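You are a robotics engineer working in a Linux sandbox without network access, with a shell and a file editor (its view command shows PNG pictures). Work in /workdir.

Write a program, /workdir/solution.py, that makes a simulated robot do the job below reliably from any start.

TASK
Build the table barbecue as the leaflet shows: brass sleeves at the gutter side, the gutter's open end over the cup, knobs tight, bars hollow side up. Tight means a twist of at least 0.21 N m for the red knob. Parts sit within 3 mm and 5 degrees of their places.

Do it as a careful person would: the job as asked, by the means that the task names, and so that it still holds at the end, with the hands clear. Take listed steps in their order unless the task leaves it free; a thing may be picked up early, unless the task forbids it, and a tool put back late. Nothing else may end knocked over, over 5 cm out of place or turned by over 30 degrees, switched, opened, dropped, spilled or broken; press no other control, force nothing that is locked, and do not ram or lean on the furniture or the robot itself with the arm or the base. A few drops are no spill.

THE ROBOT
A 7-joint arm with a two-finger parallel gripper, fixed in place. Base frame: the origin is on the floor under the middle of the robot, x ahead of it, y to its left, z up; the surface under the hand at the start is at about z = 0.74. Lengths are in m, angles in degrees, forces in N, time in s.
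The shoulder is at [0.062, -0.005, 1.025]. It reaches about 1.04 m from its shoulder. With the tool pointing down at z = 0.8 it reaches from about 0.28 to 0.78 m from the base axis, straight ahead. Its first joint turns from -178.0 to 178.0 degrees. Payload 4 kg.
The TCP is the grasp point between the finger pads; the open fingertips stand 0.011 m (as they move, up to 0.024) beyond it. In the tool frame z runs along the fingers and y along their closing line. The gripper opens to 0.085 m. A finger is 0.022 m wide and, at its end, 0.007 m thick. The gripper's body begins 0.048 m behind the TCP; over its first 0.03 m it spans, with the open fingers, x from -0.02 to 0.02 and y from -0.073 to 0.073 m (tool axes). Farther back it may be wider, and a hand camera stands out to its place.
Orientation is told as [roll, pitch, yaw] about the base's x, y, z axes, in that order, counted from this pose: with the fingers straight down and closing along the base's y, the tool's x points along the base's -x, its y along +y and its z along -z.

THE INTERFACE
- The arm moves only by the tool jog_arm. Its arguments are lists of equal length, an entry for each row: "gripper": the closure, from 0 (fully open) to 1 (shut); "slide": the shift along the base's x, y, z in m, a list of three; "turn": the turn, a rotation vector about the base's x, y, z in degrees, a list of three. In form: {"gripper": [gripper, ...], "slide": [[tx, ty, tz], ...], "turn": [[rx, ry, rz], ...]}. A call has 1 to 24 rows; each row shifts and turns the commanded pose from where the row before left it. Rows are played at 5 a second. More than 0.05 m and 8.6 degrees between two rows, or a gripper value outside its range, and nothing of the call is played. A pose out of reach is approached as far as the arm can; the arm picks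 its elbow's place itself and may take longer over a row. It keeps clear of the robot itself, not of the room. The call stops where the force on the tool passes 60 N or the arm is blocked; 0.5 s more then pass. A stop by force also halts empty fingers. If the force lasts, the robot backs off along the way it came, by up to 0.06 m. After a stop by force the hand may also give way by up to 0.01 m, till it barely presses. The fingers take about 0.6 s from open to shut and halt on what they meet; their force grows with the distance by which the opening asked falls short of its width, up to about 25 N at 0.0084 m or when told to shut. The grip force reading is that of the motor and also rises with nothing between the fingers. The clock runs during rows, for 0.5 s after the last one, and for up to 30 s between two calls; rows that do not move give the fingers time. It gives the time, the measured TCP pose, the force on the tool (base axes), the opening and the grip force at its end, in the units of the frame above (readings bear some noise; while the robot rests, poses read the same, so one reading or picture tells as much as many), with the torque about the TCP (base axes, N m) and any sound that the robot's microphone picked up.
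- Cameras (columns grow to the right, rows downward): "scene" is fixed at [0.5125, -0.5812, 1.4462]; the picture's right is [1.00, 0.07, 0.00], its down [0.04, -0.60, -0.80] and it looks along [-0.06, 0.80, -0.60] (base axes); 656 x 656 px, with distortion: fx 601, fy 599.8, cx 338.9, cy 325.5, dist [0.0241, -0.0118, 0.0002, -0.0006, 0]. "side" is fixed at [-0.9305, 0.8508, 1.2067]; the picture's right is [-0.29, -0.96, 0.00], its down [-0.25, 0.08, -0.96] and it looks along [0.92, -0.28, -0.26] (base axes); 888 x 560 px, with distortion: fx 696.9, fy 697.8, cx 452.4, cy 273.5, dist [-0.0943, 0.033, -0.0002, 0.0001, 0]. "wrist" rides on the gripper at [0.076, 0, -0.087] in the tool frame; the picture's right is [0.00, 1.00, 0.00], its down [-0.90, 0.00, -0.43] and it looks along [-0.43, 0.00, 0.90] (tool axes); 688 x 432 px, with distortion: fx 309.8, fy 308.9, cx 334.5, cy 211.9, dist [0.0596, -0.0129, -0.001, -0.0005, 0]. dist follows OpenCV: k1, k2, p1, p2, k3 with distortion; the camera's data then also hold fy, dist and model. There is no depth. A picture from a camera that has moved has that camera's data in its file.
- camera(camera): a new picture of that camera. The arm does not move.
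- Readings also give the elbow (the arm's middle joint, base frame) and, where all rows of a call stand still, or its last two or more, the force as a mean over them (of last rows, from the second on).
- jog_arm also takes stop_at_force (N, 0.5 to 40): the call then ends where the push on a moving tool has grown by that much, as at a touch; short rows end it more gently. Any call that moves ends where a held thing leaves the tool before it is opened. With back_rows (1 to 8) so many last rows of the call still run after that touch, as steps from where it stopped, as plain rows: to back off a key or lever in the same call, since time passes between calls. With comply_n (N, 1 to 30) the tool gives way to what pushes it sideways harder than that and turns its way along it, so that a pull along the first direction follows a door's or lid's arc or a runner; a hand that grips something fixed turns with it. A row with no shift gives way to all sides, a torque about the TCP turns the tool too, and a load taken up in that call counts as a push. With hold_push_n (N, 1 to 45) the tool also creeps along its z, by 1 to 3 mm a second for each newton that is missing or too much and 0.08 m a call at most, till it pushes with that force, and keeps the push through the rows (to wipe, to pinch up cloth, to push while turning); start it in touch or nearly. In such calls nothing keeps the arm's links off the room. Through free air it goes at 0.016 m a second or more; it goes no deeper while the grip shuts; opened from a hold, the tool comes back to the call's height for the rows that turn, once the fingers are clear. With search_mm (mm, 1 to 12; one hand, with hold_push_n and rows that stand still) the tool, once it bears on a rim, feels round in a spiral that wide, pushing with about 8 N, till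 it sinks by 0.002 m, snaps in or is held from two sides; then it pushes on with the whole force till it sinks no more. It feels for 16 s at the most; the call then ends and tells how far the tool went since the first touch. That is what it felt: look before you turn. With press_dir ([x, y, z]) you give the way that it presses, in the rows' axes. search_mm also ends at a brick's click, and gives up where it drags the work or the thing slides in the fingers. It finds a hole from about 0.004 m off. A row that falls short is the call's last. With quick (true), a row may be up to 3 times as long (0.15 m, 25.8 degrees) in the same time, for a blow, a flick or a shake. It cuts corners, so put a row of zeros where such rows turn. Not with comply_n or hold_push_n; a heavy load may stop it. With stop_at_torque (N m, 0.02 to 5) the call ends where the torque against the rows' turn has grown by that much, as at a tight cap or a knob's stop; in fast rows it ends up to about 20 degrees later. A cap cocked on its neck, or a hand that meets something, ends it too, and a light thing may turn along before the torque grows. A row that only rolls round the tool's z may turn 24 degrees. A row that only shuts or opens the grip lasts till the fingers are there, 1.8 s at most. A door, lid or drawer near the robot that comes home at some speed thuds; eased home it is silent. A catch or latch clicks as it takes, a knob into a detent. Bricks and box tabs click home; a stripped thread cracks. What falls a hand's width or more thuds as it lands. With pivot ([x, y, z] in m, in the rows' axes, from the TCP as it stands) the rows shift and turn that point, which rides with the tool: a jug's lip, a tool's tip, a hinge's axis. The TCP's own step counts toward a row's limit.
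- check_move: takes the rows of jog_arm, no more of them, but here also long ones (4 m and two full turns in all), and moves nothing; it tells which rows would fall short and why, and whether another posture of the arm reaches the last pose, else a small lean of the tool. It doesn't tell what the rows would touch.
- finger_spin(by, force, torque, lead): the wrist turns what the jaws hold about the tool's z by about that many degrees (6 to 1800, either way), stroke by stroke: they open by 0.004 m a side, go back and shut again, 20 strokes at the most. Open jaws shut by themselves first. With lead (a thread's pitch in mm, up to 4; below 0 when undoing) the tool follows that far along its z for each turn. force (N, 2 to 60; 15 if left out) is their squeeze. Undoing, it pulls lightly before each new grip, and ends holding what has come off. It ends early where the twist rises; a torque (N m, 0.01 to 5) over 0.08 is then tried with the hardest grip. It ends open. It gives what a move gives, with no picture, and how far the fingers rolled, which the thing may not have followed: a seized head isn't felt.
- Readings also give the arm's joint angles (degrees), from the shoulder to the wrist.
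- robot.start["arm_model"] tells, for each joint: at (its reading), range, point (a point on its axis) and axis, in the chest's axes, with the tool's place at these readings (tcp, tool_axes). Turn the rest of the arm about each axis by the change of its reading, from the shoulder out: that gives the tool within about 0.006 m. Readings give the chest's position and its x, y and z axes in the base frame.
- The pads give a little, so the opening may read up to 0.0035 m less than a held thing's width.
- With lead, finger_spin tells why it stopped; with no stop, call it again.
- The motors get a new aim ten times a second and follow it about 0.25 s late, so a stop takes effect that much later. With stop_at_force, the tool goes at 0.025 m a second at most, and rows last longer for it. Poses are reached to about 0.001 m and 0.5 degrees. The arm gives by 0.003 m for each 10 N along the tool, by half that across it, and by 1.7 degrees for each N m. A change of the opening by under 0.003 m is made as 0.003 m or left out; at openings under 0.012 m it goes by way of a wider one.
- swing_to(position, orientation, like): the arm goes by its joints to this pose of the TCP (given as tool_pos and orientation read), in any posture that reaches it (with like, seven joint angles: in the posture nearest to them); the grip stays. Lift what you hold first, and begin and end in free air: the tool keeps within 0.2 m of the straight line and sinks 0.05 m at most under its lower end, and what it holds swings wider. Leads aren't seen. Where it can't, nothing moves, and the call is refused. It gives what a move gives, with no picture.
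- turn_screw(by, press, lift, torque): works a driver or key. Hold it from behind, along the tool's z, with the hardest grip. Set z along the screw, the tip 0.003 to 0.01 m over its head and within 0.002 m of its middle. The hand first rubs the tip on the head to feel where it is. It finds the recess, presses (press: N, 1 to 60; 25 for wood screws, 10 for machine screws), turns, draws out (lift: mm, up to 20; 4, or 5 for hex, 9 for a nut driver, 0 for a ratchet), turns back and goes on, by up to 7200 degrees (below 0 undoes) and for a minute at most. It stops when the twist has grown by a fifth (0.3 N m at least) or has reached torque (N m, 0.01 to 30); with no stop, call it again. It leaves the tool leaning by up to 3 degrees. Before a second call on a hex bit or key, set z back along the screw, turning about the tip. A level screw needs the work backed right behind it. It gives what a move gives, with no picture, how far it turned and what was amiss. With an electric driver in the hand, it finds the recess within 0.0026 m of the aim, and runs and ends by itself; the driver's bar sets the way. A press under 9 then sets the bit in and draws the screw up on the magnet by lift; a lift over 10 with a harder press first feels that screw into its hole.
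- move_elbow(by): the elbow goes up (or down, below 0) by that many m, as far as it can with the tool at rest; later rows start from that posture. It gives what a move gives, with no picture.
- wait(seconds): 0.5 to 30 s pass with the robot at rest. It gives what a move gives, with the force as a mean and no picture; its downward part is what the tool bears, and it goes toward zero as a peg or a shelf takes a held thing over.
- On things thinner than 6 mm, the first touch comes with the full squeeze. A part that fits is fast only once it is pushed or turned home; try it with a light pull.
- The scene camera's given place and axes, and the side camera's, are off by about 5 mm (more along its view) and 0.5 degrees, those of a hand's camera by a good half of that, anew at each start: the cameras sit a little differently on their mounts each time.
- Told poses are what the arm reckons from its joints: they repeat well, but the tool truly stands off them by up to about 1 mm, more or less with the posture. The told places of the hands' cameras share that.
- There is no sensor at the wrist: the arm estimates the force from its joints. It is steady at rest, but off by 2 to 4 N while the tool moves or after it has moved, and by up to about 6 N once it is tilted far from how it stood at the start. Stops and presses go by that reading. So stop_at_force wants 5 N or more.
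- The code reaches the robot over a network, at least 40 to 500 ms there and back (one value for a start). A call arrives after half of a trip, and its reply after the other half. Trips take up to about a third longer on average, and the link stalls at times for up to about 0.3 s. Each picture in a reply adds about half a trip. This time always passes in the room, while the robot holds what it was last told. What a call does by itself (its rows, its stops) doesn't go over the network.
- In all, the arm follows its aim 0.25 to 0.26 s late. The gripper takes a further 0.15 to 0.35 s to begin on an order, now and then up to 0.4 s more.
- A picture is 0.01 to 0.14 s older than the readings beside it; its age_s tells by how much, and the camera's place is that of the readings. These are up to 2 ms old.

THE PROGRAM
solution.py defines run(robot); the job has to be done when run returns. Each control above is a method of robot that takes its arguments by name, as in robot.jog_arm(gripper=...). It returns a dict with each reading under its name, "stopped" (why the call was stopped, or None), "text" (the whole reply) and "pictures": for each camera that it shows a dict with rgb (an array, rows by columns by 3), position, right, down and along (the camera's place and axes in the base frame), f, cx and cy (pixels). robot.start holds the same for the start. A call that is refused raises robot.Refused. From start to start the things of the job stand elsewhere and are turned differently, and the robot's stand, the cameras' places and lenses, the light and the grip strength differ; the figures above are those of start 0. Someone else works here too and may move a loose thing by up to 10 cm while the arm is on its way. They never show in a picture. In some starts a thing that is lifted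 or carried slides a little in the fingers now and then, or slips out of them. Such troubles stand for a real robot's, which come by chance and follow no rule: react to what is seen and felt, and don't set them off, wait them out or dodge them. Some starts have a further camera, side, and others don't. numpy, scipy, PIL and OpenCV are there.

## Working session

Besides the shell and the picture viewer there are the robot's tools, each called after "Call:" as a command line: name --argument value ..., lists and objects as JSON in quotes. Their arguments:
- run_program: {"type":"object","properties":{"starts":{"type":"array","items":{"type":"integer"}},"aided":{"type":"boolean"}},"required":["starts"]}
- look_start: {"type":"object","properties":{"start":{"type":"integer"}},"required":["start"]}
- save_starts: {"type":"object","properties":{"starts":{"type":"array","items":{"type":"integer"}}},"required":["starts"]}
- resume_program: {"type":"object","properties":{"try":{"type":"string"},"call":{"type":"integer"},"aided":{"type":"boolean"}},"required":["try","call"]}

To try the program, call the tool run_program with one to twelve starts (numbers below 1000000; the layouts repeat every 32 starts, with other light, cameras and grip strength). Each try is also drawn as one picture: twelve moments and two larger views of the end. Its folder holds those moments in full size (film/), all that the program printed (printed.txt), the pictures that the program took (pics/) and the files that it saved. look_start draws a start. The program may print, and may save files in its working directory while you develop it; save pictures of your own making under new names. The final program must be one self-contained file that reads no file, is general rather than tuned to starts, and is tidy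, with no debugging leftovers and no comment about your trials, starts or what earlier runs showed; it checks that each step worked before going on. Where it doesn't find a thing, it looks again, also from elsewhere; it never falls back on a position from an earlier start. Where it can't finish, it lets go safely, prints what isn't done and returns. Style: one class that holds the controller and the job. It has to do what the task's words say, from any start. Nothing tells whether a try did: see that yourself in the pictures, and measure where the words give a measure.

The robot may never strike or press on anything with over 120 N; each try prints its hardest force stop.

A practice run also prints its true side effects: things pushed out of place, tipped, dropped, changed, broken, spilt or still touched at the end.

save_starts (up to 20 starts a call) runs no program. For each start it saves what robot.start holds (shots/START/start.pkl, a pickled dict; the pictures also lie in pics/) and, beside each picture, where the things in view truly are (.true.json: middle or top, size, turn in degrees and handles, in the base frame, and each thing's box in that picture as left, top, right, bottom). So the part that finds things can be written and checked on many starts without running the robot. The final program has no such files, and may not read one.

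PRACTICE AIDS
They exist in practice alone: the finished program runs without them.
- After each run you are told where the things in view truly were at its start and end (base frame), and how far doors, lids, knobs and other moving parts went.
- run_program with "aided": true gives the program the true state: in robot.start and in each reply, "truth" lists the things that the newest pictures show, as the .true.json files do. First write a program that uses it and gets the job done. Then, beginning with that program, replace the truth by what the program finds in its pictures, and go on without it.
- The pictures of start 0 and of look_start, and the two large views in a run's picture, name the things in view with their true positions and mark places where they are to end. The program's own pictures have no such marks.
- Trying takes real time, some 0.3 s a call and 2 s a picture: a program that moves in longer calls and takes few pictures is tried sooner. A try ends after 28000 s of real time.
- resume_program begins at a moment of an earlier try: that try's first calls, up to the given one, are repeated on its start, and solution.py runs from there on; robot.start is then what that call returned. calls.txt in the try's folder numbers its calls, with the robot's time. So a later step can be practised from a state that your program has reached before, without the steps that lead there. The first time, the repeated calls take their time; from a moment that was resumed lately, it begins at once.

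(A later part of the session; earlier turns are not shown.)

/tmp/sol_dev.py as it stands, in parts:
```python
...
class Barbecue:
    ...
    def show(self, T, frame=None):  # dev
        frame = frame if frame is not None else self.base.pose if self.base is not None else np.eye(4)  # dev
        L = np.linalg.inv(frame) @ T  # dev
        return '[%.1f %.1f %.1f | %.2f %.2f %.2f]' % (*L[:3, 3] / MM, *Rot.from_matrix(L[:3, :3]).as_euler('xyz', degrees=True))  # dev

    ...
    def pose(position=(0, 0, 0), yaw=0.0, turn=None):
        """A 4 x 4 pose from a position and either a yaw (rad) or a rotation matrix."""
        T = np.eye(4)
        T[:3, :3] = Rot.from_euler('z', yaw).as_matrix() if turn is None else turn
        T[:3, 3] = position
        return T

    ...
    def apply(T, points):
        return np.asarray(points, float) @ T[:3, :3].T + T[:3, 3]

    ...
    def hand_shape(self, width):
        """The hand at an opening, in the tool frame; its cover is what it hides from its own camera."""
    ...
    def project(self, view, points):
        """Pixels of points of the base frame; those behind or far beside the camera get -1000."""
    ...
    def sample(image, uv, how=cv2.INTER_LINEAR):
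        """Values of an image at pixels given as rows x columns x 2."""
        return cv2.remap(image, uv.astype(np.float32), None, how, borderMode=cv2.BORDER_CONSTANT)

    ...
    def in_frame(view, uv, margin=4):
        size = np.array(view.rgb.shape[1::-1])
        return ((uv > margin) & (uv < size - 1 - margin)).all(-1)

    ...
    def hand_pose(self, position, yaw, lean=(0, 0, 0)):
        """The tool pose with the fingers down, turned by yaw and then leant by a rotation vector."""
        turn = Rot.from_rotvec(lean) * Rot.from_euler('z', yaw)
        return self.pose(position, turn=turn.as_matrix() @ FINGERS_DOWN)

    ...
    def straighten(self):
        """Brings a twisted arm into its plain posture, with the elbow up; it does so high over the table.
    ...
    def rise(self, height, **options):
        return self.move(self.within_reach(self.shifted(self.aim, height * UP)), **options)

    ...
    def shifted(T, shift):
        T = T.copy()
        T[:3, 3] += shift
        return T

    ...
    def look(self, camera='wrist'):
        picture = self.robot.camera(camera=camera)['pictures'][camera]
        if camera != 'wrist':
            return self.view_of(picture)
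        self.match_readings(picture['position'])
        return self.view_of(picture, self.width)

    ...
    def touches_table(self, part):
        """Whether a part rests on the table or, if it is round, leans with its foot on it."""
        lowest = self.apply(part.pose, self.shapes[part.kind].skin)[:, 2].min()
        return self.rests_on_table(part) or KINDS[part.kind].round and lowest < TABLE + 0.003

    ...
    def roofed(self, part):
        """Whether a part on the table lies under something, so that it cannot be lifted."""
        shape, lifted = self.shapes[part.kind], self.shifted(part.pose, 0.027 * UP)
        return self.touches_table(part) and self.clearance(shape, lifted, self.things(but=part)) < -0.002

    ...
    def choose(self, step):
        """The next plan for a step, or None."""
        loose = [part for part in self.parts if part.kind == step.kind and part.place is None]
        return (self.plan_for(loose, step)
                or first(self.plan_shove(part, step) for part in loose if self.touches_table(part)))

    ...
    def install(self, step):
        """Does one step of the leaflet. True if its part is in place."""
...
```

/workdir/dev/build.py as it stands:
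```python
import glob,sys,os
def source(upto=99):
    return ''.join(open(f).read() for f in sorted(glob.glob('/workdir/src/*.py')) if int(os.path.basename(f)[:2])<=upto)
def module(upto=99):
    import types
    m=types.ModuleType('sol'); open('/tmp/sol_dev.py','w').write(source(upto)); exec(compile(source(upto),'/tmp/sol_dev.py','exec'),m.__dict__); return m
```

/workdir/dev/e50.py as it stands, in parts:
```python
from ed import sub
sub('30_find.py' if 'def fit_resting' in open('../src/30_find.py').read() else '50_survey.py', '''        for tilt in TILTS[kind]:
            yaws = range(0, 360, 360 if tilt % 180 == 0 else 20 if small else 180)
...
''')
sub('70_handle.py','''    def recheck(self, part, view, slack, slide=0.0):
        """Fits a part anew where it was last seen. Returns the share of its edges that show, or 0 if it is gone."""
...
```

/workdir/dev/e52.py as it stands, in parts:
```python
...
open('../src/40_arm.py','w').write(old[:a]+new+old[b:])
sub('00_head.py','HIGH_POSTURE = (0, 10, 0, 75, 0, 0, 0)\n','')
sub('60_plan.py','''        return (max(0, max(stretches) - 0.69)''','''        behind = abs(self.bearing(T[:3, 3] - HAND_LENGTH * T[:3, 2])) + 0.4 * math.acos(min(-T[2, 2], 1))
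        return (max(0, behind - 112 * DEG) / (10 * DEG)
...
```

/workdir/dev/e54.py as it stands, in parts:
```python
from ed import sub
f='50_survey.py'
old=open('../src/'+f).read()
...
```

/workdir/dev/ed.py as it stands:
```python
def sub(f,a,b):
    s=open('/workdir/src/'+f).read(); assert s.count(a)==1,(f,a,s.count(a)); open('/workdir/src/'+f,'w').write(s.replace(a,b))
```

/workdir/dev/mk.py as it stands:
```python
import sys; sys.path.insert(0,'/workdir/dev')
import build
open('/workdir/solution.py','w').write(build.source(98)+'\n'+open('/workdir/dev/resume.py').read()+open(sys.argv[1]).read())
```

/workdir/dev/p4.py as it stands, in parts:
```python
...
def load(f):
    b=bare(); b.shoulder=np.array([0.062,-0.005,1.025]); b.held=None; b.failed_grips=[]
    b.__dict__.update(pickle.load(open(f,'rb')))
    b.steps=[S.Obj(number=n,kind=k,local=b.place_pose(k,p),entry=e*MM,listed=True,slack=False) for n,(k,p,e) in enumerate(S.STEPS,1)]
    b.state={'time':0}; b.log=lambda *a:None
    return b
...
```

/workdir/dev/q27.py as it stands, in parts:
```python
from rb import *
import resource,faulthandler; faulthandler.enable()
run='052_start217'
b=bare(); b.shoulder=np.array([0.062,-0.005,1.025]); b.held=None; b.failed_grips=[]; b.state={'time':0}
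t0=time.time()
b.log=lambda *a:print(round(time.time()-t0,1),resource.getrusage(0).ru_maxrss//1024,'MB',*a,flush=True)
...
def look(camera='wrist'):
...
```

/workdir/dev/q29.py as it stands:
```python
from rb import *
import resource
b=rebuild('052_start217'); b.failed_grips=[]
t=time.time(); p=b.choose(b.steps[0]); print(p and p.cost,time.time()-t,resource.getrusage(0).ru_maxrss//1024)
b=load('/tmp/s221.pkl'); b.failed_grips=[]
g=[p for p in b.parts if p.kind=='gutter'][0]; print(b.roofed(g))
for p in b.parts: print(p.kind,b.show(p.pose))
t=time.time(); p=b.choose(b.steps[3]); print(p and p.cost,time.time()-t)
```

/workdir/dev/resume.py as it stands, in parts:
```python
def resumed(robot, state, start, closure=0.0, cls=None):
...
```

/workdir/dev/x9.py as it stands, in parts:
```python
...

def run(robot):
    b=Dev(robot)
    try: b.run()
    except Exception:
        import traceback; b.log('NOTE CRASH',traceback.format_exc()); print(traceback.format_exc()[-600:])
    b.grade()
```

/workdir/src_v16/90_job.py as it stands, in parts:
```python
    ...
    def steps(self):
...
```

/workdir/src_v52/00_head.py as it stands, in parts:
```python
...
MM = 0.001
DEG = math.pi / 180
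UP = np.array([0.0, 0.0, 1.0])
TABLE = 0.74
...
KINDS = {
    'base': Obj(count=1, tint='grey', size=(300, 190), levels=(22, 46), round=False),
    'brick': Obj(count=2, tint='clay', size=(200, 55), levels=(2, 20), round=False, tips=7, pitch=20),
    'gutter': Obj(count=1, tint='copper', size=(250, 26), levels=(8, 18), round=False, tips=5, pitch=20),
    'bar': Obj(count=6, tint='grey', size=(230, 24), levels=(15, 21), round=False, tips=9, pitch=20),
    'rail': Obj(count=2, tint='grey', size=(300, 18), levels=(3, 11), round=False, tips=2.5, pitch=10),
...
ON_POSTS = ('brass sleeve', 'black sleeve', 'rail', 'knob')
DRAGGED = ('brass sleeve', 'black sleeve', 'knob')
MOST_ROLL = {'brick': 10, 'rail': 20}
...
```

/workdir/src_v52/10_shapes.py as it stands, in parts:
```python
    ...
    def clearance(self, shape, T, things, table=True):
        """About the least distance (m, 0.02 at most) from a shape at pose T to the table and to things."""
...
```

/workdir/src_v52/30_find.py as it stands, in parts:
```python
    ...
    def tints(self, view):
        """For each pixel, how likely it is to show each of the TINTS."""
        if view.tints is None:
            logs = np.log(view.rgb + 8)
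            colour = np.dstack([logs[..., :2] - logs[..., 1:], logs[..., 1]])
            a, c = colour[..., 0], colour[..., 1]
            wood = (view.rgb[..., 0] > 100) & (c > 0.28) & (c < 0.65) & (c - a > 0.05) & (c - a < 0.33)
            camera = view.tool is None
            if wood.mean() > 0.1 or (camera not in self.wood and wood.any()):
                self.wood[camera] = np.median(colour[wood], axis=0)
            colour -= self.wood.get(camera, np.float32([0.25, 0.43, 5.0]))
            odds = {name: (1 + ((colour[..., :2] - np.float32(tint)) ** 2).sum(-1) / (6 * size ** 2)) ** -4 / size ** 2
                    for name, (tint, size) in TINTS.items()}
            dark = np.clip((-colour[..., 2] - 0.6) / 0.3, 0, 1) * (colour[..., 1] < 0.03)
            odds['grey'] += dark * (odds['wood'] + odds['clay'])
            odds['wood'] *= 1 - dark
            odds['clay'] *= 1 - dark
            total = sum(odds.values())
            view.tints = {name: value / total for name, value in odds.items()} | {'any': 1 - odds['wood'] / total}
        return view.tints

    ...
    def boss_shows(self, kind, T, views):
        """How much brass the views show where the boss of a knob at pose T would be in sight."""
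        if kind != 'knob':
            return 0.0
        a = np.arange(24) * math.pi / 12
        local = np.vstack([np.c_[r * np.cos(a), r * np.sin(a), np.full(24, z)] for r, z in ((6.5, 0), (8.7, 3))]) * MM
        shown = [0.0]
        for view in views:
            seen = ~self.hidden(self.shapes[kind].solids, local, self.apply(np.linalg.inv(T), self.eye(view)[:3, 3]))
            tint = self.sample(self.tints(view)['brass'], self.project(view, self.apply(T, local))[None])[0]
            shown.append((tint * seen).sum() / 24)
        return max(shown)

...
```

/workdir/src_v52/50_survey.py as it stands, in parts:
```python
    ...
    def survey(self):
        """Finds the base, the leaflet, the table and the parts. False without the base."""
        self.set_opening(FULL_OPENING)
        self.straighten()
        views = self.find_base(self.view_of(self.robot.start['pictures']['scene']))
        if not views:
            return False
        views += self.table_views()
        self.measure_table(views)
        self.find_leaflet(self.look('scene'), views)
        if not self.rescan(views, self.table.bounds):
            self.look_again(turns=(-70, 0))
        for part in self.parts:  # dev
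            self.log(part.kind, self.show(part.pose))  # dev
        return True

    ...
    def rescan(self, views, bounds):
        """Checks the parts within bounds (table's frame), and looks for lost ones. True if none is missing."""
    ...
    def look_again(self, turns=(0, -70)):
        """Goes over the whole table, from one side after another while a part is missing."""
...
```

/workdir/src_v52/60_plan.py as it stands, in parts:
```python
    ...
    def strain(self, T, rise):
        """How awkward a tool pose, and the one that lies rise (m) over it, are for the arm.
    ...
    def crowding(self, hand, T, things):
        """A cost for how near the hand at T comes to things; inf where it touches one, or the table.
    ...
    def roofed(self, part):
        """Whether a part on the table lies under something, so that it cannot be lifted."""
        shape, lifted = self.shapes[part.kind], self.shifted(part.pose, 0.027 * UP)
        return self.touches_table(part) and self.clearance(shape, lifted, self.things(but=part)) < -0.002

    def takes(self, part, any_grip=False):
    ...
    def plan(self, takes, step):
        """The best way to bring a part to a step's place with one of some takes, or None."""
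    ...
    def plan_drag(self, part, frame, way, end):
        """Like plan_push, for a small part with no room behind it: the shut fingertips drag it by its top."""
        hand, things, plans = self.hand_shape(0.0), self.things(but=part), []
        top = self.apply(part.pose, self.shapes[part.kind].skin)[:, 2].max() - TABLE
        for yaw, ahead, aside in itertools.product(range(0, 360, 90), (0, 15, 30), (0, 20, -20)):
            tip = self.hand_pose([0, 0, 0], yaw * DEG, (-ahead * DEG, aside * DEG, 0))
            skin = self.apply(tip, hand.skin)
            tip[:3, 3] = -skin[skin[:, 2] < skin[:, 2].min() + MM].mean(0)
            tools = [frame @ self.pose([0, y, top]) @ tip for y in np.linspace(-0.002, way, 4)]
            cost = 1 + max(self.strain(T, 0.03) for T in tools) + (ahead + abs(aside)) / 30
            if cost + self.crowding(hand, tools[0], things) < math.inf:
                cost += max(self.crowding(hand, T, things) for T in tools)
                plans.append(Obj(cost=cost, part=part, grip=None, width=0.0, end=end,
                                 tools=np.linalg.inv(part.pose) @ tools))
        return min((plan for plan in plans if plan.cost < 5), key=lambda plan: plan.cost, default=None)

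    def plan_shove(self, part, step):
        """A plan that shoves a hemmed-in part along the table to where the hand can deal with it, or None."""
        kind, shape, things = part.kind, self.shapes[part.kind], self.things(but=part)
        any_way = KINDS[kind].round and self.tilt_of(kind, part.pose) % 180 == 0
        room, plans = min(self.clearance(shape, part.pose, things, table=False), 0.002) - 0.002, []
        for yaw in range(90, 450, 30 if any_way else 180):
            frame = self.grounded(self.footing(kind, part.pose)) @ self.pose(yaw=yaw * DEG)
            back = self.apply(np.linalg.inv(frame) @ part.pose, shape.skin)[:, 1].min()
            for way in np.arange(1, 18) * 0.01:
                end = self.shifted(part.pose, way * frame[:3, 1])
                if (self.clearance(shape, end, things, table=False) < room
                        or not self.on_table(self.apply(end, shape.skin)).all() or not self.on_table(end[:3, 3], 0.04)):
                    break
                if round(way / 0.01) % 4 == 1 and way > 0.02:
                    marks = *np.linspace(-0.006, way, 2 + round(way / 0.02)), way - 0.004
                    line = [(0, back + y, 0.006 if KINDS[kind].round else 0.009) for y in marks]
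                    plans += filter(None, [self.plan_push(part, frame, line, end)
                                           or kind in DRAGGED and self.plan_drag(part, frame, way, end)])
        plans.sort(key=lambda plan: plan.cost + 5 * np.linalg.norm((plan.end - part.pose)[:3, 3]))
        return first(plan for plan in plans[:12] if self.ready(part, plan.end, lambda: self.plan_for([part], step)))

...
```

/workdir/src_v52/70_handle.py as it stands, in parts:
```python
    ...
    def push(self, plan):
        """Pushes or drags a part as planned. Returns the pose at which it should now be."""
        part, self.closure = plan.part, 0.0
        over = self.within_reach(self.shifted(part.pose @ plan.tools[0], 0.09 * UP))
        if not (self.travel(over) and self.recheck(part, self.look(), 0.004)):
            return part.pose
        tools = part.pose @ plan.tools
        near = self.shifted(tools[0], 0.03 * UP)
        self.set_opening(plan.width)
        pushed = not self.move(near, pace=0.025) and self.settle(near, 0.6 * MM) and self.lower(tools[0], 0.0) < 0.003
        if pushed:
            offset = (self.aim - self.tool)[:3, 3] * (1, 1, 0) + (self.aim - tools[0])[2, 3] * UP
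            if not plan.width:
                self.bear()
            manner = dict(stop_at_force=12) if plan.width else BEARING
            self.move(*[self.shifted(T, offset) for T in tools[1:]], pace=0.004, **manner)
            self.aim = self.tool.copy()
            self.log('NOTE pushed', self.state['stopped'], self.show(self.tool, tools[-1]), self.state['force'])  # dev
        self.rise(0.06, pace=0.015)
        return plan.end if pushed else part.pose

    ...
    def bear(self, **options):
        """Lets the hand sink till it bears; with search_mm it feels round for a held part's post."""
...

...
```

```bash
cd /workdir/dev; grep -n "\.rgb\|tints(\|\.dx\|\.dy" ../src/*.py | grep -v "# dev" | cut -c1-170; cat > e55.py <<'E'
from ed import sub
sub('00_head.py', "DRAGGED = ('brass sleeve', 'black sleeve', 'knob')", "DRAGGED = ('brass sleeve', 'black sleeve', 'knob', 'gutter', 'rail', 'bar')")
sub('60_plan.py', '''        """Like plan_push, for a small part with no room behind it: the shut fingertips drag it by its top."""
        hand, things, plans = self.hand_shape(0.0), self.things(but=part), []
        top = self.apply(part.pose, self.shapes[part.kind].skin)[:, 2].max() - TABLE
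        for yaw, ahead, aside in itertools.product(range(0, 360, 90), (0, 15, 30), (0, 20, -20)):
            tip = self.hand_pose([0, 0, 0], yaw * DEG, (-ahead * DEG, aside * DEG, 0))
            skin = self.apply(tip, hand.skin)
            tip[:3, 3] = -skin[skin[:, 2] < skin[:, 2].min() + MM].mean(0)
            tools = [frame @ self.pose([0, y, top]) @ tip for y in np.linspace(-0.002, way, 4)]
            cost = 1 + max(self.strain(T, 0.03) for T in tools) + (ahead + abs(aside)) / 30
            if cost + self.crowding(hand, tools[0], things) < math.inf:
                cost += max(self.crowding(hand, T, things) for T in tools)
                plans.append(Obj(cost=cost, part=part, grip=None, width=0.0, end=end,
                                 tools=np.linalg.inv(part.pose) @ tools))
        return min((plan for plan in plans if plan.cost < 5), key=lambda plan: plan.cost, default=None)
''', '''        """Like plan_push, for a light part with no room behind it: the shut fingertips drag it by its top."""
        hand, things, best = self.hand_shape(0.0), self.things(but=part), Obj(cost=5)
        top = self.apply(part.pose, self.shapes[part.kind].skin)[:, 2].max() - TABLE
        shifts = (0,) if KINDS[part.kind].round else (0, 20, -20, 40, -40, 60, -60)
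        for shift, yaw, ahead, aside in itertools.product(shifts, range(0, 360, 90), (0, 15, 30), (0, 20, -20)):
            tip = self.hand_pose([0, 0, 0], yaw * DEG, (-ahead * DEG, aside * DEG, 0))
            skin = self.apply(tip, hand.skin)
            tip[:3, 3] = -skin[skin[:, 2] < skin[:, 2].min() + MM].mean(0)
            start = self.shifted(frame, shift * MM * part.pose[:3, 0])
            tools = [start @ self.pose([0, y, top]) @ tip for y in np.linspace(-0.002, way, 4)]
            cost = 1 + max(self.strain(T, 0.03) for T in tools) + (ahead + abs(aside) + abs(shift)) / 30
            if cost < best.cost and cost + self.crowding(hand, tools[0], things) < best.cost:
                passed = *tools, self.shifted(tools[0], 0.025 * UP)
                cost += max(self.crowding(hand, T, things) for T in passed)
                if cost < best.cost:
                    best = Obj(cost=cost, part=part, grip=None, width=0.0, end=end,
                               tools=np.linalg.inv(part.pose) @ tools)
        return best if best.cost < 5 else None
''')
sub('60_plan.py', "for yaw in range(90, 450, 30 if any_way else 180):", "for yaw in range(90, 450, 30 if any_way else 180 if KINDS[kind].round else 90):")
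sub('70_handle.py', '''            offset = (self.aim - self.tool)[:3, 3] * (1, 1, 0) + (self.aim - tools[0])[2, 3] * UP
            if not plan.width:
                self.bear()
''', '''            offset = (self.aim - self.tool)[:3, 3]
            if not plan.width:
                self.bear()
            offset[2] = (self.aim - tools[0])[2, 3]
''')
sub('30_find.py', '''            view.tints = {name: value / total for name, value in odds.items()} | {'any': 1 - odds['wood'] / total}
''', '''            odds['any'] = total - odds['wood']
            view.tints = {name: (value / total).astype(np.float16) for name, value in odds.items()}
''')
sub('30_find.py', '''            tint = self.sample(self.tints(view)['brass'], self.project(view, self.apply(T, local))[None])[0]
''', '''            uv = self.project(view, self.apply(T, local))
            columns, rows = (uv * self.in_frame(view, uv)[:, None]).round().astype(int).T
            tint = self.tints(view)['brass'][rows, columns] * self.in_frame(view, uv)
''')
sub('50_survey.py', '''        if not self.rescan(views, self.table.bounds):
            self.look_again(turns=(-70, 0))
''', '''        if not self.rescan(views, self.table.bounds):
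            del views
            self.look_again(turns=(-70, 0))
''')
E
python e55.py; timeout 300 python q29.py 2>&1 | tail -2
```

```text
../src/20_camera.py:42:        size = np.array(view.rgb.shape[1::-1])
../src/20_camera.py:85:        dx, dy = (self.sample(g, uv, cv2.INTER_CUBIC) for g in (view.dx, view.dy))
../src/20_camera.py:89:        contrast = across / (self.sample(view.rgb, uv).mean(2) + 40)
../src/30_find.py:3:    def tints(self, view):
../src/30_find.py:6:            logs = np.log(view.rgb + 8)
../src/30_find.py:9:            wood = (view.rgb[..., 0] > 100) & (c > 0.28) & (c < 0.65) & (c - a > 0.05) & (c - a < 0.33)
../src/30_find.py:29:        h, w = view.rgb.shape[:2]
../src/30_find.py:42:            both = np.dstack([self.tints(view)[tint], self.clear_pixels(view, things)])
../src/30_find.py:165:            tint = self.sample(self.tints(view)['brass'], self.project(view, self.apply(T, local))[None])[0]
gutter [-57.1 -129.4 -0.0 | 0.00 0.00 -177.81]
1.7183646362093716 11.696116924285889
```

```bash
cd /workdir/dev; cat > e56.py <<'E'
from ed import sub
sub('30_find.py', '''            uv = self.project(view, self.apply(T, local))
            columns, rows = (uv * self.in_frame(view, uv)[:, None]).round().astype(int).T
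            tint = self.tints(view)['brass'][rows, columns] * self.in_frame(view, uv)
''', '''            brass = self.tints(view)['brass'].astype(np.float32)
            tint = self.sample(brass, self.project(view, self.apply(T, local))[None])[0]
''')
E
python e56.py; cat > q30.py <<'E'
from rb import *
b=load('/tmp/s221.pkl'); b.failed_grips=[]; b.held=None
g=[p for p in b.parts if p.kind=='gutter'][0]
for x,y,yaw in ((-57.1,-129.4,-177.8),(-57,-112,180),(-30,-120,0),(-20,-140,5),(-70,-108,180),(-40,-150,175),(-22,-128,-5),(-22,-110,0),(10,-160,0),(-60,-135,12)):
    g.pose=b.base.pose@b.pose([x/1e3,y/1e3,0],np.radians(yaw))
    t=time.time(); p=b.choose(b.steps[3])
    print((x,y,yaw),'roofed',b.roofed(g),round(time.time()-t,1),end=' ')
    if p is None: print('NONE')
    elif p.grip is None: print('push' if p.width else 'drag',round(p.cost,2),b.show(p.end),b.show(g.pose@p.tools[0]))
    else: print('take',p.pitch,p.step.listed)
E
timeout 400 python q30.py; cat > x24.py <<'E'
E
cat x9.py | sed 's/^def run(robot):/class Short(Dev):\n    def after(self,step,done):\n        super().after(step,done)\n        if step.number>=4: raise ValueError("test ends")\ndef run(robot):/; s/b=Dev(robot)/b=Short(robot)/' > x24.py; cd ..; python dev/mk.py dev/x24.py
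```

```text
(-57.1, -129.4, -177.8) roofed True 11.8 drag 1.72 [-55.2 -179.4 0.0 | 0.00 0.00 -177.80] [-37.2 -126.6 43.8 | -180.00 0.00 -177.80]
(-57, -112, 180) roofed True 12.1 drag 2.48 [-57.0 -162.0 0.0 | 0.00 0.00 180.00] [-37.0 -110.0 43.8 | -180.00 0.00 180.00]
(-30, -120, 0) roofed False 2.2 take (5, 15, 0, 0) False
(-20, -140, 5) roofed False 0.1 take (15, 0, 0, 0) True
(-70, -108, 180) roofed False 19.7 drag 2.9 [-120.0 -108.0 0.0 | 0.00 0.00 180.00] [-108.0 -108.0 43.8 | 180.00 0.00 90.00]
(-40, -150, 175) roofed False 0.1 take (15, 0, 0, 0) True
(-22, -128, -5) roofed False 2.0 take (10, 15, 0, 0) False
(-22, -110, 0) roofed False 14.6 drag 1.53 [-22.0 -160.0 0.0 | 0.00 0.00 -0.00] [-22.0 -108.0 43.8 | 180.00 0.00 90.00]
(10, -160, 0) roofed False 0.2 take (20, 0, 0, 0) True
(-60, -135, 12) roofed False 2.2 take (5, 0, -40, 0) False
```

```bash
cd /workdir/dev; cat > e57.py <<'E'
from ed import sub
sub('60_plan.py', '''        shape, lifted = self.shapes[part.kind], self.shifted(part.pose, 0.027 * UP)
        return self.touches_table(part) and self.clearance(shape, lifted, self.things(but=part)) < -0.002
''', '''        shape, things = self.shapes[part.kind], self.things(but=part)
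        lifted = (self.shifted(part.pose, z * UP) for z in (0.024, 0.027, 0.036))
        return self.touches_table(part) and any(self.clearance(shape, T, things) < -0.002 for T in lifted)
''')
E
python e57.py; sed -n '/def clearance/,/^$/p' ../src/10_shapes.py; timeout 400 python q30.py; cd ..; python dev/mk.py dev/x24.py
```

```text
    def clearance(self, shape, T, things, table=True):
        """About the least distance (m, 0.02 at most) from a shape at pose T to the table and to things."""
        least = min(0.02, self.apply(T, shape.skin)[:, 2].min() - TABLE) if table else 0.02
        for thing in things:
            other, between = self.shapes[thing.kind], np.linalg.inv(thing.pose) @ T
            for points, body in ((self.apply(between, shape.skin), other),
                                 (self.apply(np.linalg.inv(between), other.skin), shape)):
                points = points[((points > body.low - 0.02) & (points < body.high + 0.02)).all(1)]
                if not len(points):
                    break
                for s in body.solids:
                    least = min(least, (points @ s.planes[:, :3].T + s.planes[:, 3]).max(1).min())
        return least

(-57.1, -129.4, -177.8) roofed True 11.8 drag 1.72 [-55.2 -179.4 0.0 | 0.00 0.00 -177.80] [-37.2 -126.6 43.8 | -180.00 0.00 -177.80]
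(-57, -112, 180) roofed True 11.2 drag 2.48 [-57.0 -162.0 0.0 | 0.00 0.00 180.00] [-37.0 -110.0 43.8 | -180.00 0.00 180.00]
(-30, -120, 0) roofed True 11.2 drag 1.19 [-30.0 -170.0 0.0 | 0.00 0.00 -0.00] [-30.0 -118.0 43.8 | 180.00 0.00 90.00]
(-20, -140, 5) roofed True 9.5 drag 1.0 [-15.6 -189.8 0.0 | 0.00 0.00 5.00] [-20.2 -138.0 43.8 | 180.00 0.00 95.00]
(-70, -108, 180) roofed True 18.6 drag 3.29 [-70.0 -158.0 0.0 | 0.00 0.00 180.00] [-30.0 -106.0 43.8 | 180.00 0.00 90.00]
(-40, -150, 175) roofed False 0.1 take (15, 0, 0, 0) True
(-22, -128, -5) roofed True 2.3 drag 1.0 [-26.4 -177.8 0.0 | 0.00 0.00 -5.00] [-21.8 -126.0 43.8 | 180.00 0.00 85.00]
(-22, -110, 0) roofed True 15.0 drag 1.53 [-22.0 -160.0 0.0 | 0.00 0.00 -0.00] [-22.0 -108.0 43.8 | 180.00 0.00 90.00]
(10, -160, 0) roofed False 0.2 take (20, 0, 0, 0) True
(-60, -135, 12) roofed True 12.4 drag 1.98 [-49.6 -183.9 0.0 | 0.00 0.00 12.00] [-40.9 -128.9 43.8 | -180.00 0.00 -168.00]
```

Call:
run_program --starts '[221]' --aided true

```text
start 221: the program ran to its end; ended at 291 s after 155 calls; force stops 0; side effects: none; picture: runs/053_start221/film.png
truly, at the start (base frame, m): firebrick middle [0.474, 0.208, 0.751], turned 46.0 degrees; firebrick middle [0.521, 0.142, 0.751], turned 45.0 degrees; fat cup middle [0.678, 0.244, 0.757], turned -149.0 degrees; fat gutter middle [0.274, 0.376, 0.75], turned 135.0 degrees; notched rail middle [0.723, 0.2, 0.748], turned -139.0 degrees; short brass sleeve middle [0.15, 0.432, 0.751], turned -27.0 degrees; short brass sleeve middle [0.223, 0.354, 0.751], turned -13.0 degrees; notched rail middle [0.767, 0.082, 0.748], turned 37.0 degrees; long black sleeve middle [0.255, 0.254, 0.756], turned -151.0 degrees; long black sleeve middle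 [0.348, 0.184, 0.756], turned -67.0 degrees; grill bar middle [0.14, 0.527, 0.751], turned -45.0 degrees; grill bar middle [0.122, 0.568, 0.751], turned -46.0 degrees; grill bar middle [0.073, 0.588, 0.751], turned -42.0 degrees; grill bar middle [0.085, 0.677, 0.751], turned -43.0 degrees; grill bar middle [0.006, 0.668, 0.751], turned -42.0 degrees; grill bar middle [-0.062, 0.721, 0.751], turned -24.0 degrees
truly, at the end (base frame, m): firebrick middle [0.452, 0.524, 0.775], turned 135.0 degrees; firebrick middle [0.395, 0.468, 0.775], turned 135.0 degrees; fat cup middle [0.433, 0.317, 0.766], turned -105.0 degrees; fat gutter middle [0.343, 0.413, 0.8], turned -45.0 degrees; notched rail middle [0.723, 0.2, 0.748], turned -139.0 degrees; short brass sleeve middle [0.15, 0.432, 0.751], turned -27.0 degrees; short brass sleeve middle [0.223, 0.354, 0.751], turned -13.0 degrees; notched rail middle [0.767, 0.082, 0.748], turned 37.0 degrees; long black sleeve middle [0.255, 0.254, 0.756], turned -151.0 degrees; long black sleeve middle [0.348, 0.184, 0.756], turned -67.0 degrees; grill bar middle [0.14, 0.527, 0.751], turned -45.0 degrees; grill bar middle [0.122, 0.568, 0.751], turned -46.0 degrees; grill bar middle [0.073, 0.588, 0.751], turned -42.0 degrees; grill bar middle [0.085, 0.677, 0.751], turned -43.0 degrees; grill bar middle [0.006, 0.668, 0.751], turned -42.0 degrees; grill bar middle [-0.062, 0.721, 0.751], turned -24.0 degrees
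The work was broken off: test ends
Not done: step 5, the brass sleeve is not in its place.
Not done: step 6, the brass sleeve is not in its place.
Not done: step 7, the black sleeve is not in its place.
Not done: step 8, the black sleeve is not in its place.
Not done: step 9, the rail is not in its place.
Not done: step 10, the rail is not in its place.
Not done: step 11, the knob is not in its place.
Not done: step 12, the knob is not in its place.
Not done: step 13, the knob is not in its place.
Not done: step 14, the knob is not in its place.
Not done: step 15, the bar is not in its place.
Not done: step 16, the bar is not in its place.
Not done: step 17, the bar is not in its place.
Not done: step 18, the bar is not in its place.
Not done: step 19, the bar is not in its place.
Not done: step 20, the bar is not in its place.
```

```bash
cd /workdir; ls runs/053_start221; grep -n "STEP\|NOTE\|FAILED\|DONE\|NO PLAN\|borne\|recheck" runs/053_start221/log.txt 2>/dev/null | tail -30 | cut -c1-220
```

```text
calls.txt
end.json
film
film.png
log.txt
pics
printed.txt
solution.py
state0.pkl
state1.pkl
state2.pkl
state3.pkl
99:  42.0 STEP brick [0.0 40.4 24.3 | 0.00 0.00 180.00] pitch (10, 0, 0, 0) roll 0 cost 0.804 from [237.8 -166.8 0.0 | 0.00 0.00 91.54]
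100:  82.3   recheck 0.705 170 [-0.8 -0.9 -0.0 | -0.00 -0.00 -0.40] 8.459
101:  86.8   recheck 0.768 142 [0.2 -0.0 -0.0 | -0.00 0.00 0.05] 0.000
113: 134.8 NOTE follow 0.730 [-0.3 -0.1 -0.0 | -0.00 -0.00 0.01]
116: 134.8 DONE 0 True [ 65.  43.  29.  63. -22.  70. -45.]
117: 134.8 STEP brick [0.0 -40.4 24.3 | 0.00 0.00 180.00] pitch (20, 0, 0, 0) roll 0 cost 0.663 from [318.3 -179.7 -0.0 | 0.00 -0.00 90.32]
118: 142.2   recheck 0.647 170 [0.5 -0.8 -0.0 | -0.00 -0.00 -0.14] 10.051
119: 146.1   recheck 0.688 132 [-0.8 0.2 -0.0 | -0.00 0.00 -0.22] 0.000
131: 196.1 NOTE follow 0.718 [0.3 -0.2 0.0 | -0.00 -0.00 0.01]
134: 196.1 DONE 1 True [ 65.  34.  22.  78. -14.  64. -47.]
135: 196.1 STEP cup [131.6 -120.0 9.0 | 0.00 0.00 105.00] pitch (10, 0, 0, 0) roll 0 cost 0.151 from [356.7 3.9 -0.0 | 0.00 -0.00 0.00]
136: 203.3   recheck 0.794 130 [-0.4 0.1 0.0 | -0.00 0.00 -0.00] 0.000
137: 207.3   recheck 0.719 162 [-0.0 -0.1 -0.0 | -0.00 -0.00 0.00] 0.000
140: 213.2   recheck 0.702 156 [0.3 -0.3 -0.0 | -0.00 0.00 0.00] 0.000
150: 239.1 DONE 2 True [ 38.  28.   0. 103.  -6.  39.  27.]
151: 239.1 STEP gutter [-0.0 -116.0 50.0 | 0.00 0.00 0.00] pitch (20, 0, 0, 0) roll 0 cost 0.206 from [-22.3 -190.5 0.0 | 0.00 0.00 -179.88]
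152: 243.9   recheck 0.856 539 [-1.1 0.5 -0.0 | 0.00 -0.00 0.21] 22.907
153: 248.1   recheck 0.739 381 [-0.1 -0.1 -0.0 | -0.00 -0.00 -0.10] 0.000
166: 287.1 DONE 3 True [100.  51.  65.  82. -26.  73. -84.]
```

```bash
cd /workdir; cat dev/resume.py; sed -n '/def __init__/,/^$/p' src/00_head.py; cat dev/x22.py | tail -25
```

```text
def resumed(robot, state, start, closure=0.0, cls=None):
    import pickle
    class P:
        def __getattr__(s, k): return getattr(robot, k)
    p = P(); import os; p.start = pickle.load(open('/workdir/shots/%d/start.pkl' % (start if os.path.exists('/workdir/shots/%d' % start) else start % 32), 'rb'))
    b = (cls or Barbecue)(p)
    b.__dict__.update(pickle.load(open(state, 'rb')))
    b.closure = closure
    for q in b.parts:
        if q.place: q.place = b.steps[q.place.number - 1]
    b.aim = None
    b.note(robot.wait(seconds=0.5))
    return b
def dump(b, name):
    import pickle
    pickle.dump(dict(base=b.base,leaflet=b.leaflet,table=b.table,parts=b.parts,mount_error=b.mount_error,wood=b.wood,mount=b.mount,held=b.held,bias=b.bias,sightings=b.sightings),open(name,'wb'))
    def __init__(self, robot):
        self.robot = robot
        start = robot.start
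        model = start['arm_model']
        self.shoulder = np.array(start['chest position']) + [model['point'][0][0], model['point'][0][1], 0]
        self.aim, self.bias, self.sightings = None, np.zeros(3), []
        self.note(start)
        self.closure = 0.0
        self.mount, self.mount_error = np.eye(4), np.eye(4)
        self.mount = np.linalg.inv(self.tool) @ self.view_of(start['pictures']['wrist']).told
        self.hands, self.wood = {}, {}
        self.make_shapes()
        self.base = self.leaflet = self.table = None
        self.parts, self.held, self.failed_grips = [], None, []
        self.steps = [Obj(number=number, kind=kind, local=self.place_pose(kind, place), entry=entry * MM,
                          listed=True, slack=False) for number, (kind, place, entry) in enumerate(STEPS, 1)]

            for s in seq:
                if s is None: self.straighten(); self.J('straightened'); continue
                T=self.P(*s)
                if np.linalg.norm((T-self.tool)[:2,3])<0.005 and self.angle_between(T,self.tool)<3: self.move(T)
                else: self.travel(T)
                self.J('at')
            self.look_at(self.base.pose[:3,3],0.2); self.J('look')
            return
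        rng=np.random.default_rng(int(abs(self.base.pose[0,3])*1e6))
        b=self.bearing(self.base.pose[:3,3])/DEG
        for k in range(3):
            self.rise(max(TABLE+0.33-self.tool[2,3],0))
            j=np.array(self.state['joint angles'])
            while True:
                q3=rng.uniform(-170,170); q=np.array([b+q3*rng.uniform(0.5,1),rng.uniform(5,50),q3,rng.uniform(70,120),rng.uniform(-170,170),rng.uniform(-110,110),rng.uniform(-170,170)])
                T=self.tool_with(q)
                if abs(q[0])<115 and TABLE+0.33<T[2,3]<TABLE+0.5 and abs(wrap(self.bearing(T[:3,3])-b*DEG))<0.8 and np.linalg.norm((T[:3,3]-self.shoulder)[:2])>0.35: break
            r=np.array([0,1,0,1,0,0,0],bool); log,self.log=self.log,lambda *a:None
            for goal in (np.where(r,(0,10,0,75,0,0,0),j),np.where(r,(0,10,0,75,0,0,0),q),q):
                for st in np.linspace(j,goal,1+math.ceil(np.abs(goal-j).max()/40))[1:]: self.swing(st)
                j=goal
            self.log=log
            self.log('twist to',np.round(q)); self.J('twisted'); self.straighten(); self.J('straightened')
def run(robot):
    Dev(robot).run()
```

```bash
cd /workdir; cat dev/x9.py | sed '/^def run(robot):/,$d' > dev/x25.py; cat >> dev/x25.py <<'E'
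def run(robot):
    b=resumed(robot,'/workdir/dev/s221.pkl',221,cls=Dev)
    try:
        b.look(); b.rise(0.1); b.straighten()
        print(b.install(b.steps[3]))
    except Exception:
        import traceback; print(traceback.format_exc()[-900:])
E
cp /tmp/s221.pkl dev/s221.pkl; ls shots | tr '\n' ' '; python dev/mk.py dev/x25.py; sed -n 124,128p runs/052_start221/calls.txt
```

```text
0 1 10 109 11 12 13 14 15 16 17 18 19 2 20 21 22 23 24 25 26 27 28 29 3 30 31 4 5 6 7 8 9 124 275.3 s jog_arm
125 275.9 s camera
126 279.9 s jog_arm
127 280.6 s camera
128 284.4 s jog_arm
```

Call:
resume_program --try "052_start221" --call 125

```text
start 221: the program ran to its end; ended at 457 s after 75 calls; force stops 0; side effects: none; picture: runs/054_start221/film.png
truly, at the start (base frame, m): firebrick middle [0.474, 0.208, 0.751], turned 46.0 degrees; firebrick middle [0.521, 0.142, 0.751], turned 45.0 degrees; fat cup middle [0.678, 0.244, 0.757], turned -149.0 degrees; fat gutter middle [0.274, 0.376, 0.75], turned 135.0 degrees; notched rail middle [0.723, 0.2, 0.748], turned -139.0 degrees; short brass sleeve middle [0.15, 0.432, 0.751], turned -27.0 degrees; short brass sleeve middle [0.223, 0.354, 0.751], turned -13.0 degrees; notched rail middle [0.767, 0.082, 0.748], turned 37.0 degrees; long black sleeve middle [0.255, 0.254, 0.756], turned -151.0 degrees; long black sleeve middle [0.348, 0.184, 0.756], turned -67.0 degrees; grill bar middle [0.14, 0.527, 0.751], turned -45.0 degrees; grill bar middle [0.122, 0.568, 0.751], turned -46.0 degrees; grill bar middle [0.073, 0.588, 0.751], turned -42.0 degrees; grill bar middle [0.085, 0.677, 0.751], turned -43.0 degrees; grill bar middle [0.006, 0.668, 0.751], turned -42.0 degrees; grill bar middle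 [-0.062, 0.721, 0.751], turned -24.0 degrees
truly, at the end (base frame, m): firebrick middle [0.452, 0.525, 0.775], turned 135.0 degrees; firebrick middle [0.395, 0.467, 0.775], turned 135.0 degrees; fat cup middle [0.433, 0.317, 0.766], turned -104.0 degrees; fat gutter middle [0.344, 0.413, 0.8], turned -45.0 degrees; notched rail middle [0.723, 0.2, 0.748], turned -139.0 degrees; short brass sleeve middle [0.15, 0.432, 0.751], turned -27.0 degrees; short brass sleeve middle [0.223, 0.354, 0.751], turned -13.0 degrees; notched rail middle [0.767, 0.082, 0.748], turned 37.0 degrees; long black sleeve middle [0.255, 0.254, 0.756], turned -151.0 degrees; long black sleeve middle [0.348, 0.184, 0.756], turned -67.0 degrees; grill bar middle [0.14, 0.527, 0.751], turned -45.0 degrees; grill bar middle [0.122, 0.568, 0.751], turned -46.0 degrees; grill bar middle [0.073, 0.588, 0.751], turned -42.0 degrees; grill bar middle [0.085, 0.677, 0.751], turned -43.0 degrees; grill bar middle [0.006, 0.668, 0.751], turned -42.0 degrees; grill bar middle [-0.062, 0.721, 0.751], turned -24.0 degrees
True
```

```bash
cd /workdir; grep -n "STEP\|NOTE\|FAILED\|DONE\|NO PLAN\|borne\|recheck\|placed" runs/054_start221/log.txt | tail -30 | cut -c1-220; cp -r src src_v55; python dev/final.py -l -w; awk 'length>120' solution.py | wc -l; python -c "import solution"; cd dev; timeout 200 python q27.py | tail -23 | cut -c1-120
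```

```text
1: 279.8 NOTE push gutter 1.719 [-57.1 -129.4 -0.0 | 0.00 0.00 -177.81] [-55.2 -179.3 -0.0 | 0.00 0.00 -177.81]
2: 293.4   recheck 0.788 429 [-0.3 -0.3 -0.0 | -0.00 0.00 -0.09] 0.000
3: 306.1   borne [2.4, 0.6, 5.3] None []
4: 310.0 NOTE pushed None [1.6 2.3 6.6 | -0.50 0.00 -0.15] [3.7, 3.1, 6.8]
5: 322.8 NOTE follow 0.676 [0.4 -0.1 -0.0 | -0.00 -0.00 0.11]
18: 322.8 STEP gutter [0.0 -116.0 50.0 | 0.00 0.00 -0.00] pitch (25, 0, 0, 0) roll 0 cost 0.351 from [-57.2 -178.1 -0.0 | -0.00 0.00 -178.08]
19: 351.1   recheck 0.827 539 [-0.5 0.9 0.0 | 0.00 0.00 0.16] 20.986
20: 355.2   recheck 0.774 398 [-0.8 -0.8 -0.0 | -0.00 -0.00 -0.15] 0.000
31: 389.5   placed 0.786 504 [-0.7 -0.4 2.7 | -0.73 -0.33 0.10] 7.997
33: 401.9 NOTE follow 0.660 [0.6 -0.1 0.0 | 0.00 -0.00 0.06]
35: 401.9   placed 0.730 1706 [0.6 -1.0 0.3 | -5.47 -0.04 0.08] 24.383
37: 401.9 NOTE misfit 1.095
38: 401.9 STEP gutter [0.0 -116.0 50.0 | 0.00 0.00 -0.00] pitch (20, 0, 0, 0) roll 0 cost 0.347 from [1.2 -117.1 50.4 | -5.47 -0.05 0.13]
39: 407.2   recheck 0.848 543 [0.5 -0.4 0.0 | -0.00 -0.00 0.03] 13.395
40: 411.2   recheck 0.556 391 [-0.1 0.3 -0.0 | -0.00 -0.00 -0.06] 0.000
41: 411.2 FAILED 33.600 None held at None
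42: 426.9 NOTE follow 0.636 [0.7 -0.2 -0.0 | -0.00 0.00 -0.00]
47: 426.9 NOTE found askew [2.2 -115.2 50.2 | 0.39 0.56 -0.01]
51: 426.9   placed 0.753 526 [2.0 0.5 -0.0 | -0.36 -0.41 0.18] 13.839
53: 456.7 NOTE follow 0.665 [0.6 -0.2 0.0 | -0.00 -0.00 -0.00]
55: 456.7   placed 0.753 1685 [1.0 1.0 0.1 | 0.37 0.11 0.04] 35.782
unused attrs {None}
2013 lines 0 long
0
54.0 348 MB rescan {}
54.0 348 MB bar [-515.6 -131.8 0.0 | -0.00 -0.00 77.27]
54.0 348 MB bar [-361.4 -135.6 0.0 | -0.00 0.00 89.29]
54.0 348 MB bar [-413.7 -167.4 0.0 | -0.00 0.00 85.69]
54.0 348 MB bar [-216.3 -160.5 0.0 | 0.00 0.00 90.66]
54.0 348 MB rail [443.9 -64.0 -0.0 | -0.00 0.00 92.63]
54.0 348 MB rail [522.6 -8.1 0.0 | -0.00 0.00 103.30]
54.0 348 MB bar [-316.4 -134.5 0.0 | -0.00 0.00 91.88]
54.0 348 MB bar [-266.8 -146.3 0.0 | -0.00 0.00 90.82]
54.0 348 MB brick [323.9 -173.9 0.0 | 0.00 -0.00 89.57]
54.0 348 MB gutter [20.8 -211.6 -0.0 | -0.00 -0.00 -0.36]
54.0 348 MB brick [247.4 -149.0 -0.0 | 0.00 -0.00 91.58]
54.0 348 MB black sleeve [150.3 -279.3 -0.0 | -0.00 0.00 -0.00]
54.0 348 MB black sleeve [59.1 -259.6 -0.0 | -0.00 0.00 -0.00]
54.0 348 MB brass sleeve [-173.8 -286.6 0.0 | 0.00 0.00 0.00]
54.0 348 MB brass sleeve [-75.6 -276.2 0.0 | 0.00 -0.00 -0.00]
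54.0 348 MB knob [254.9 13.6 -0.0 | -0.00 0.00 -0.00]
54.0 348 MB knob [107.7 -256.6 -0.0 | -0.00 -0.00 -0.00]
54.0 348 MB knob [-148.2 -226.4 0.0 | -0.00 -0.00 -0.00]
54.0 348 MB cup [349.3 114.1 0.0 | -0.00 0.00 -0.00]
54.0 348 MB knob [5.2 -278.2 0.0 | 0.00 0.00 0.00]
True
54.0 348 MB done
```

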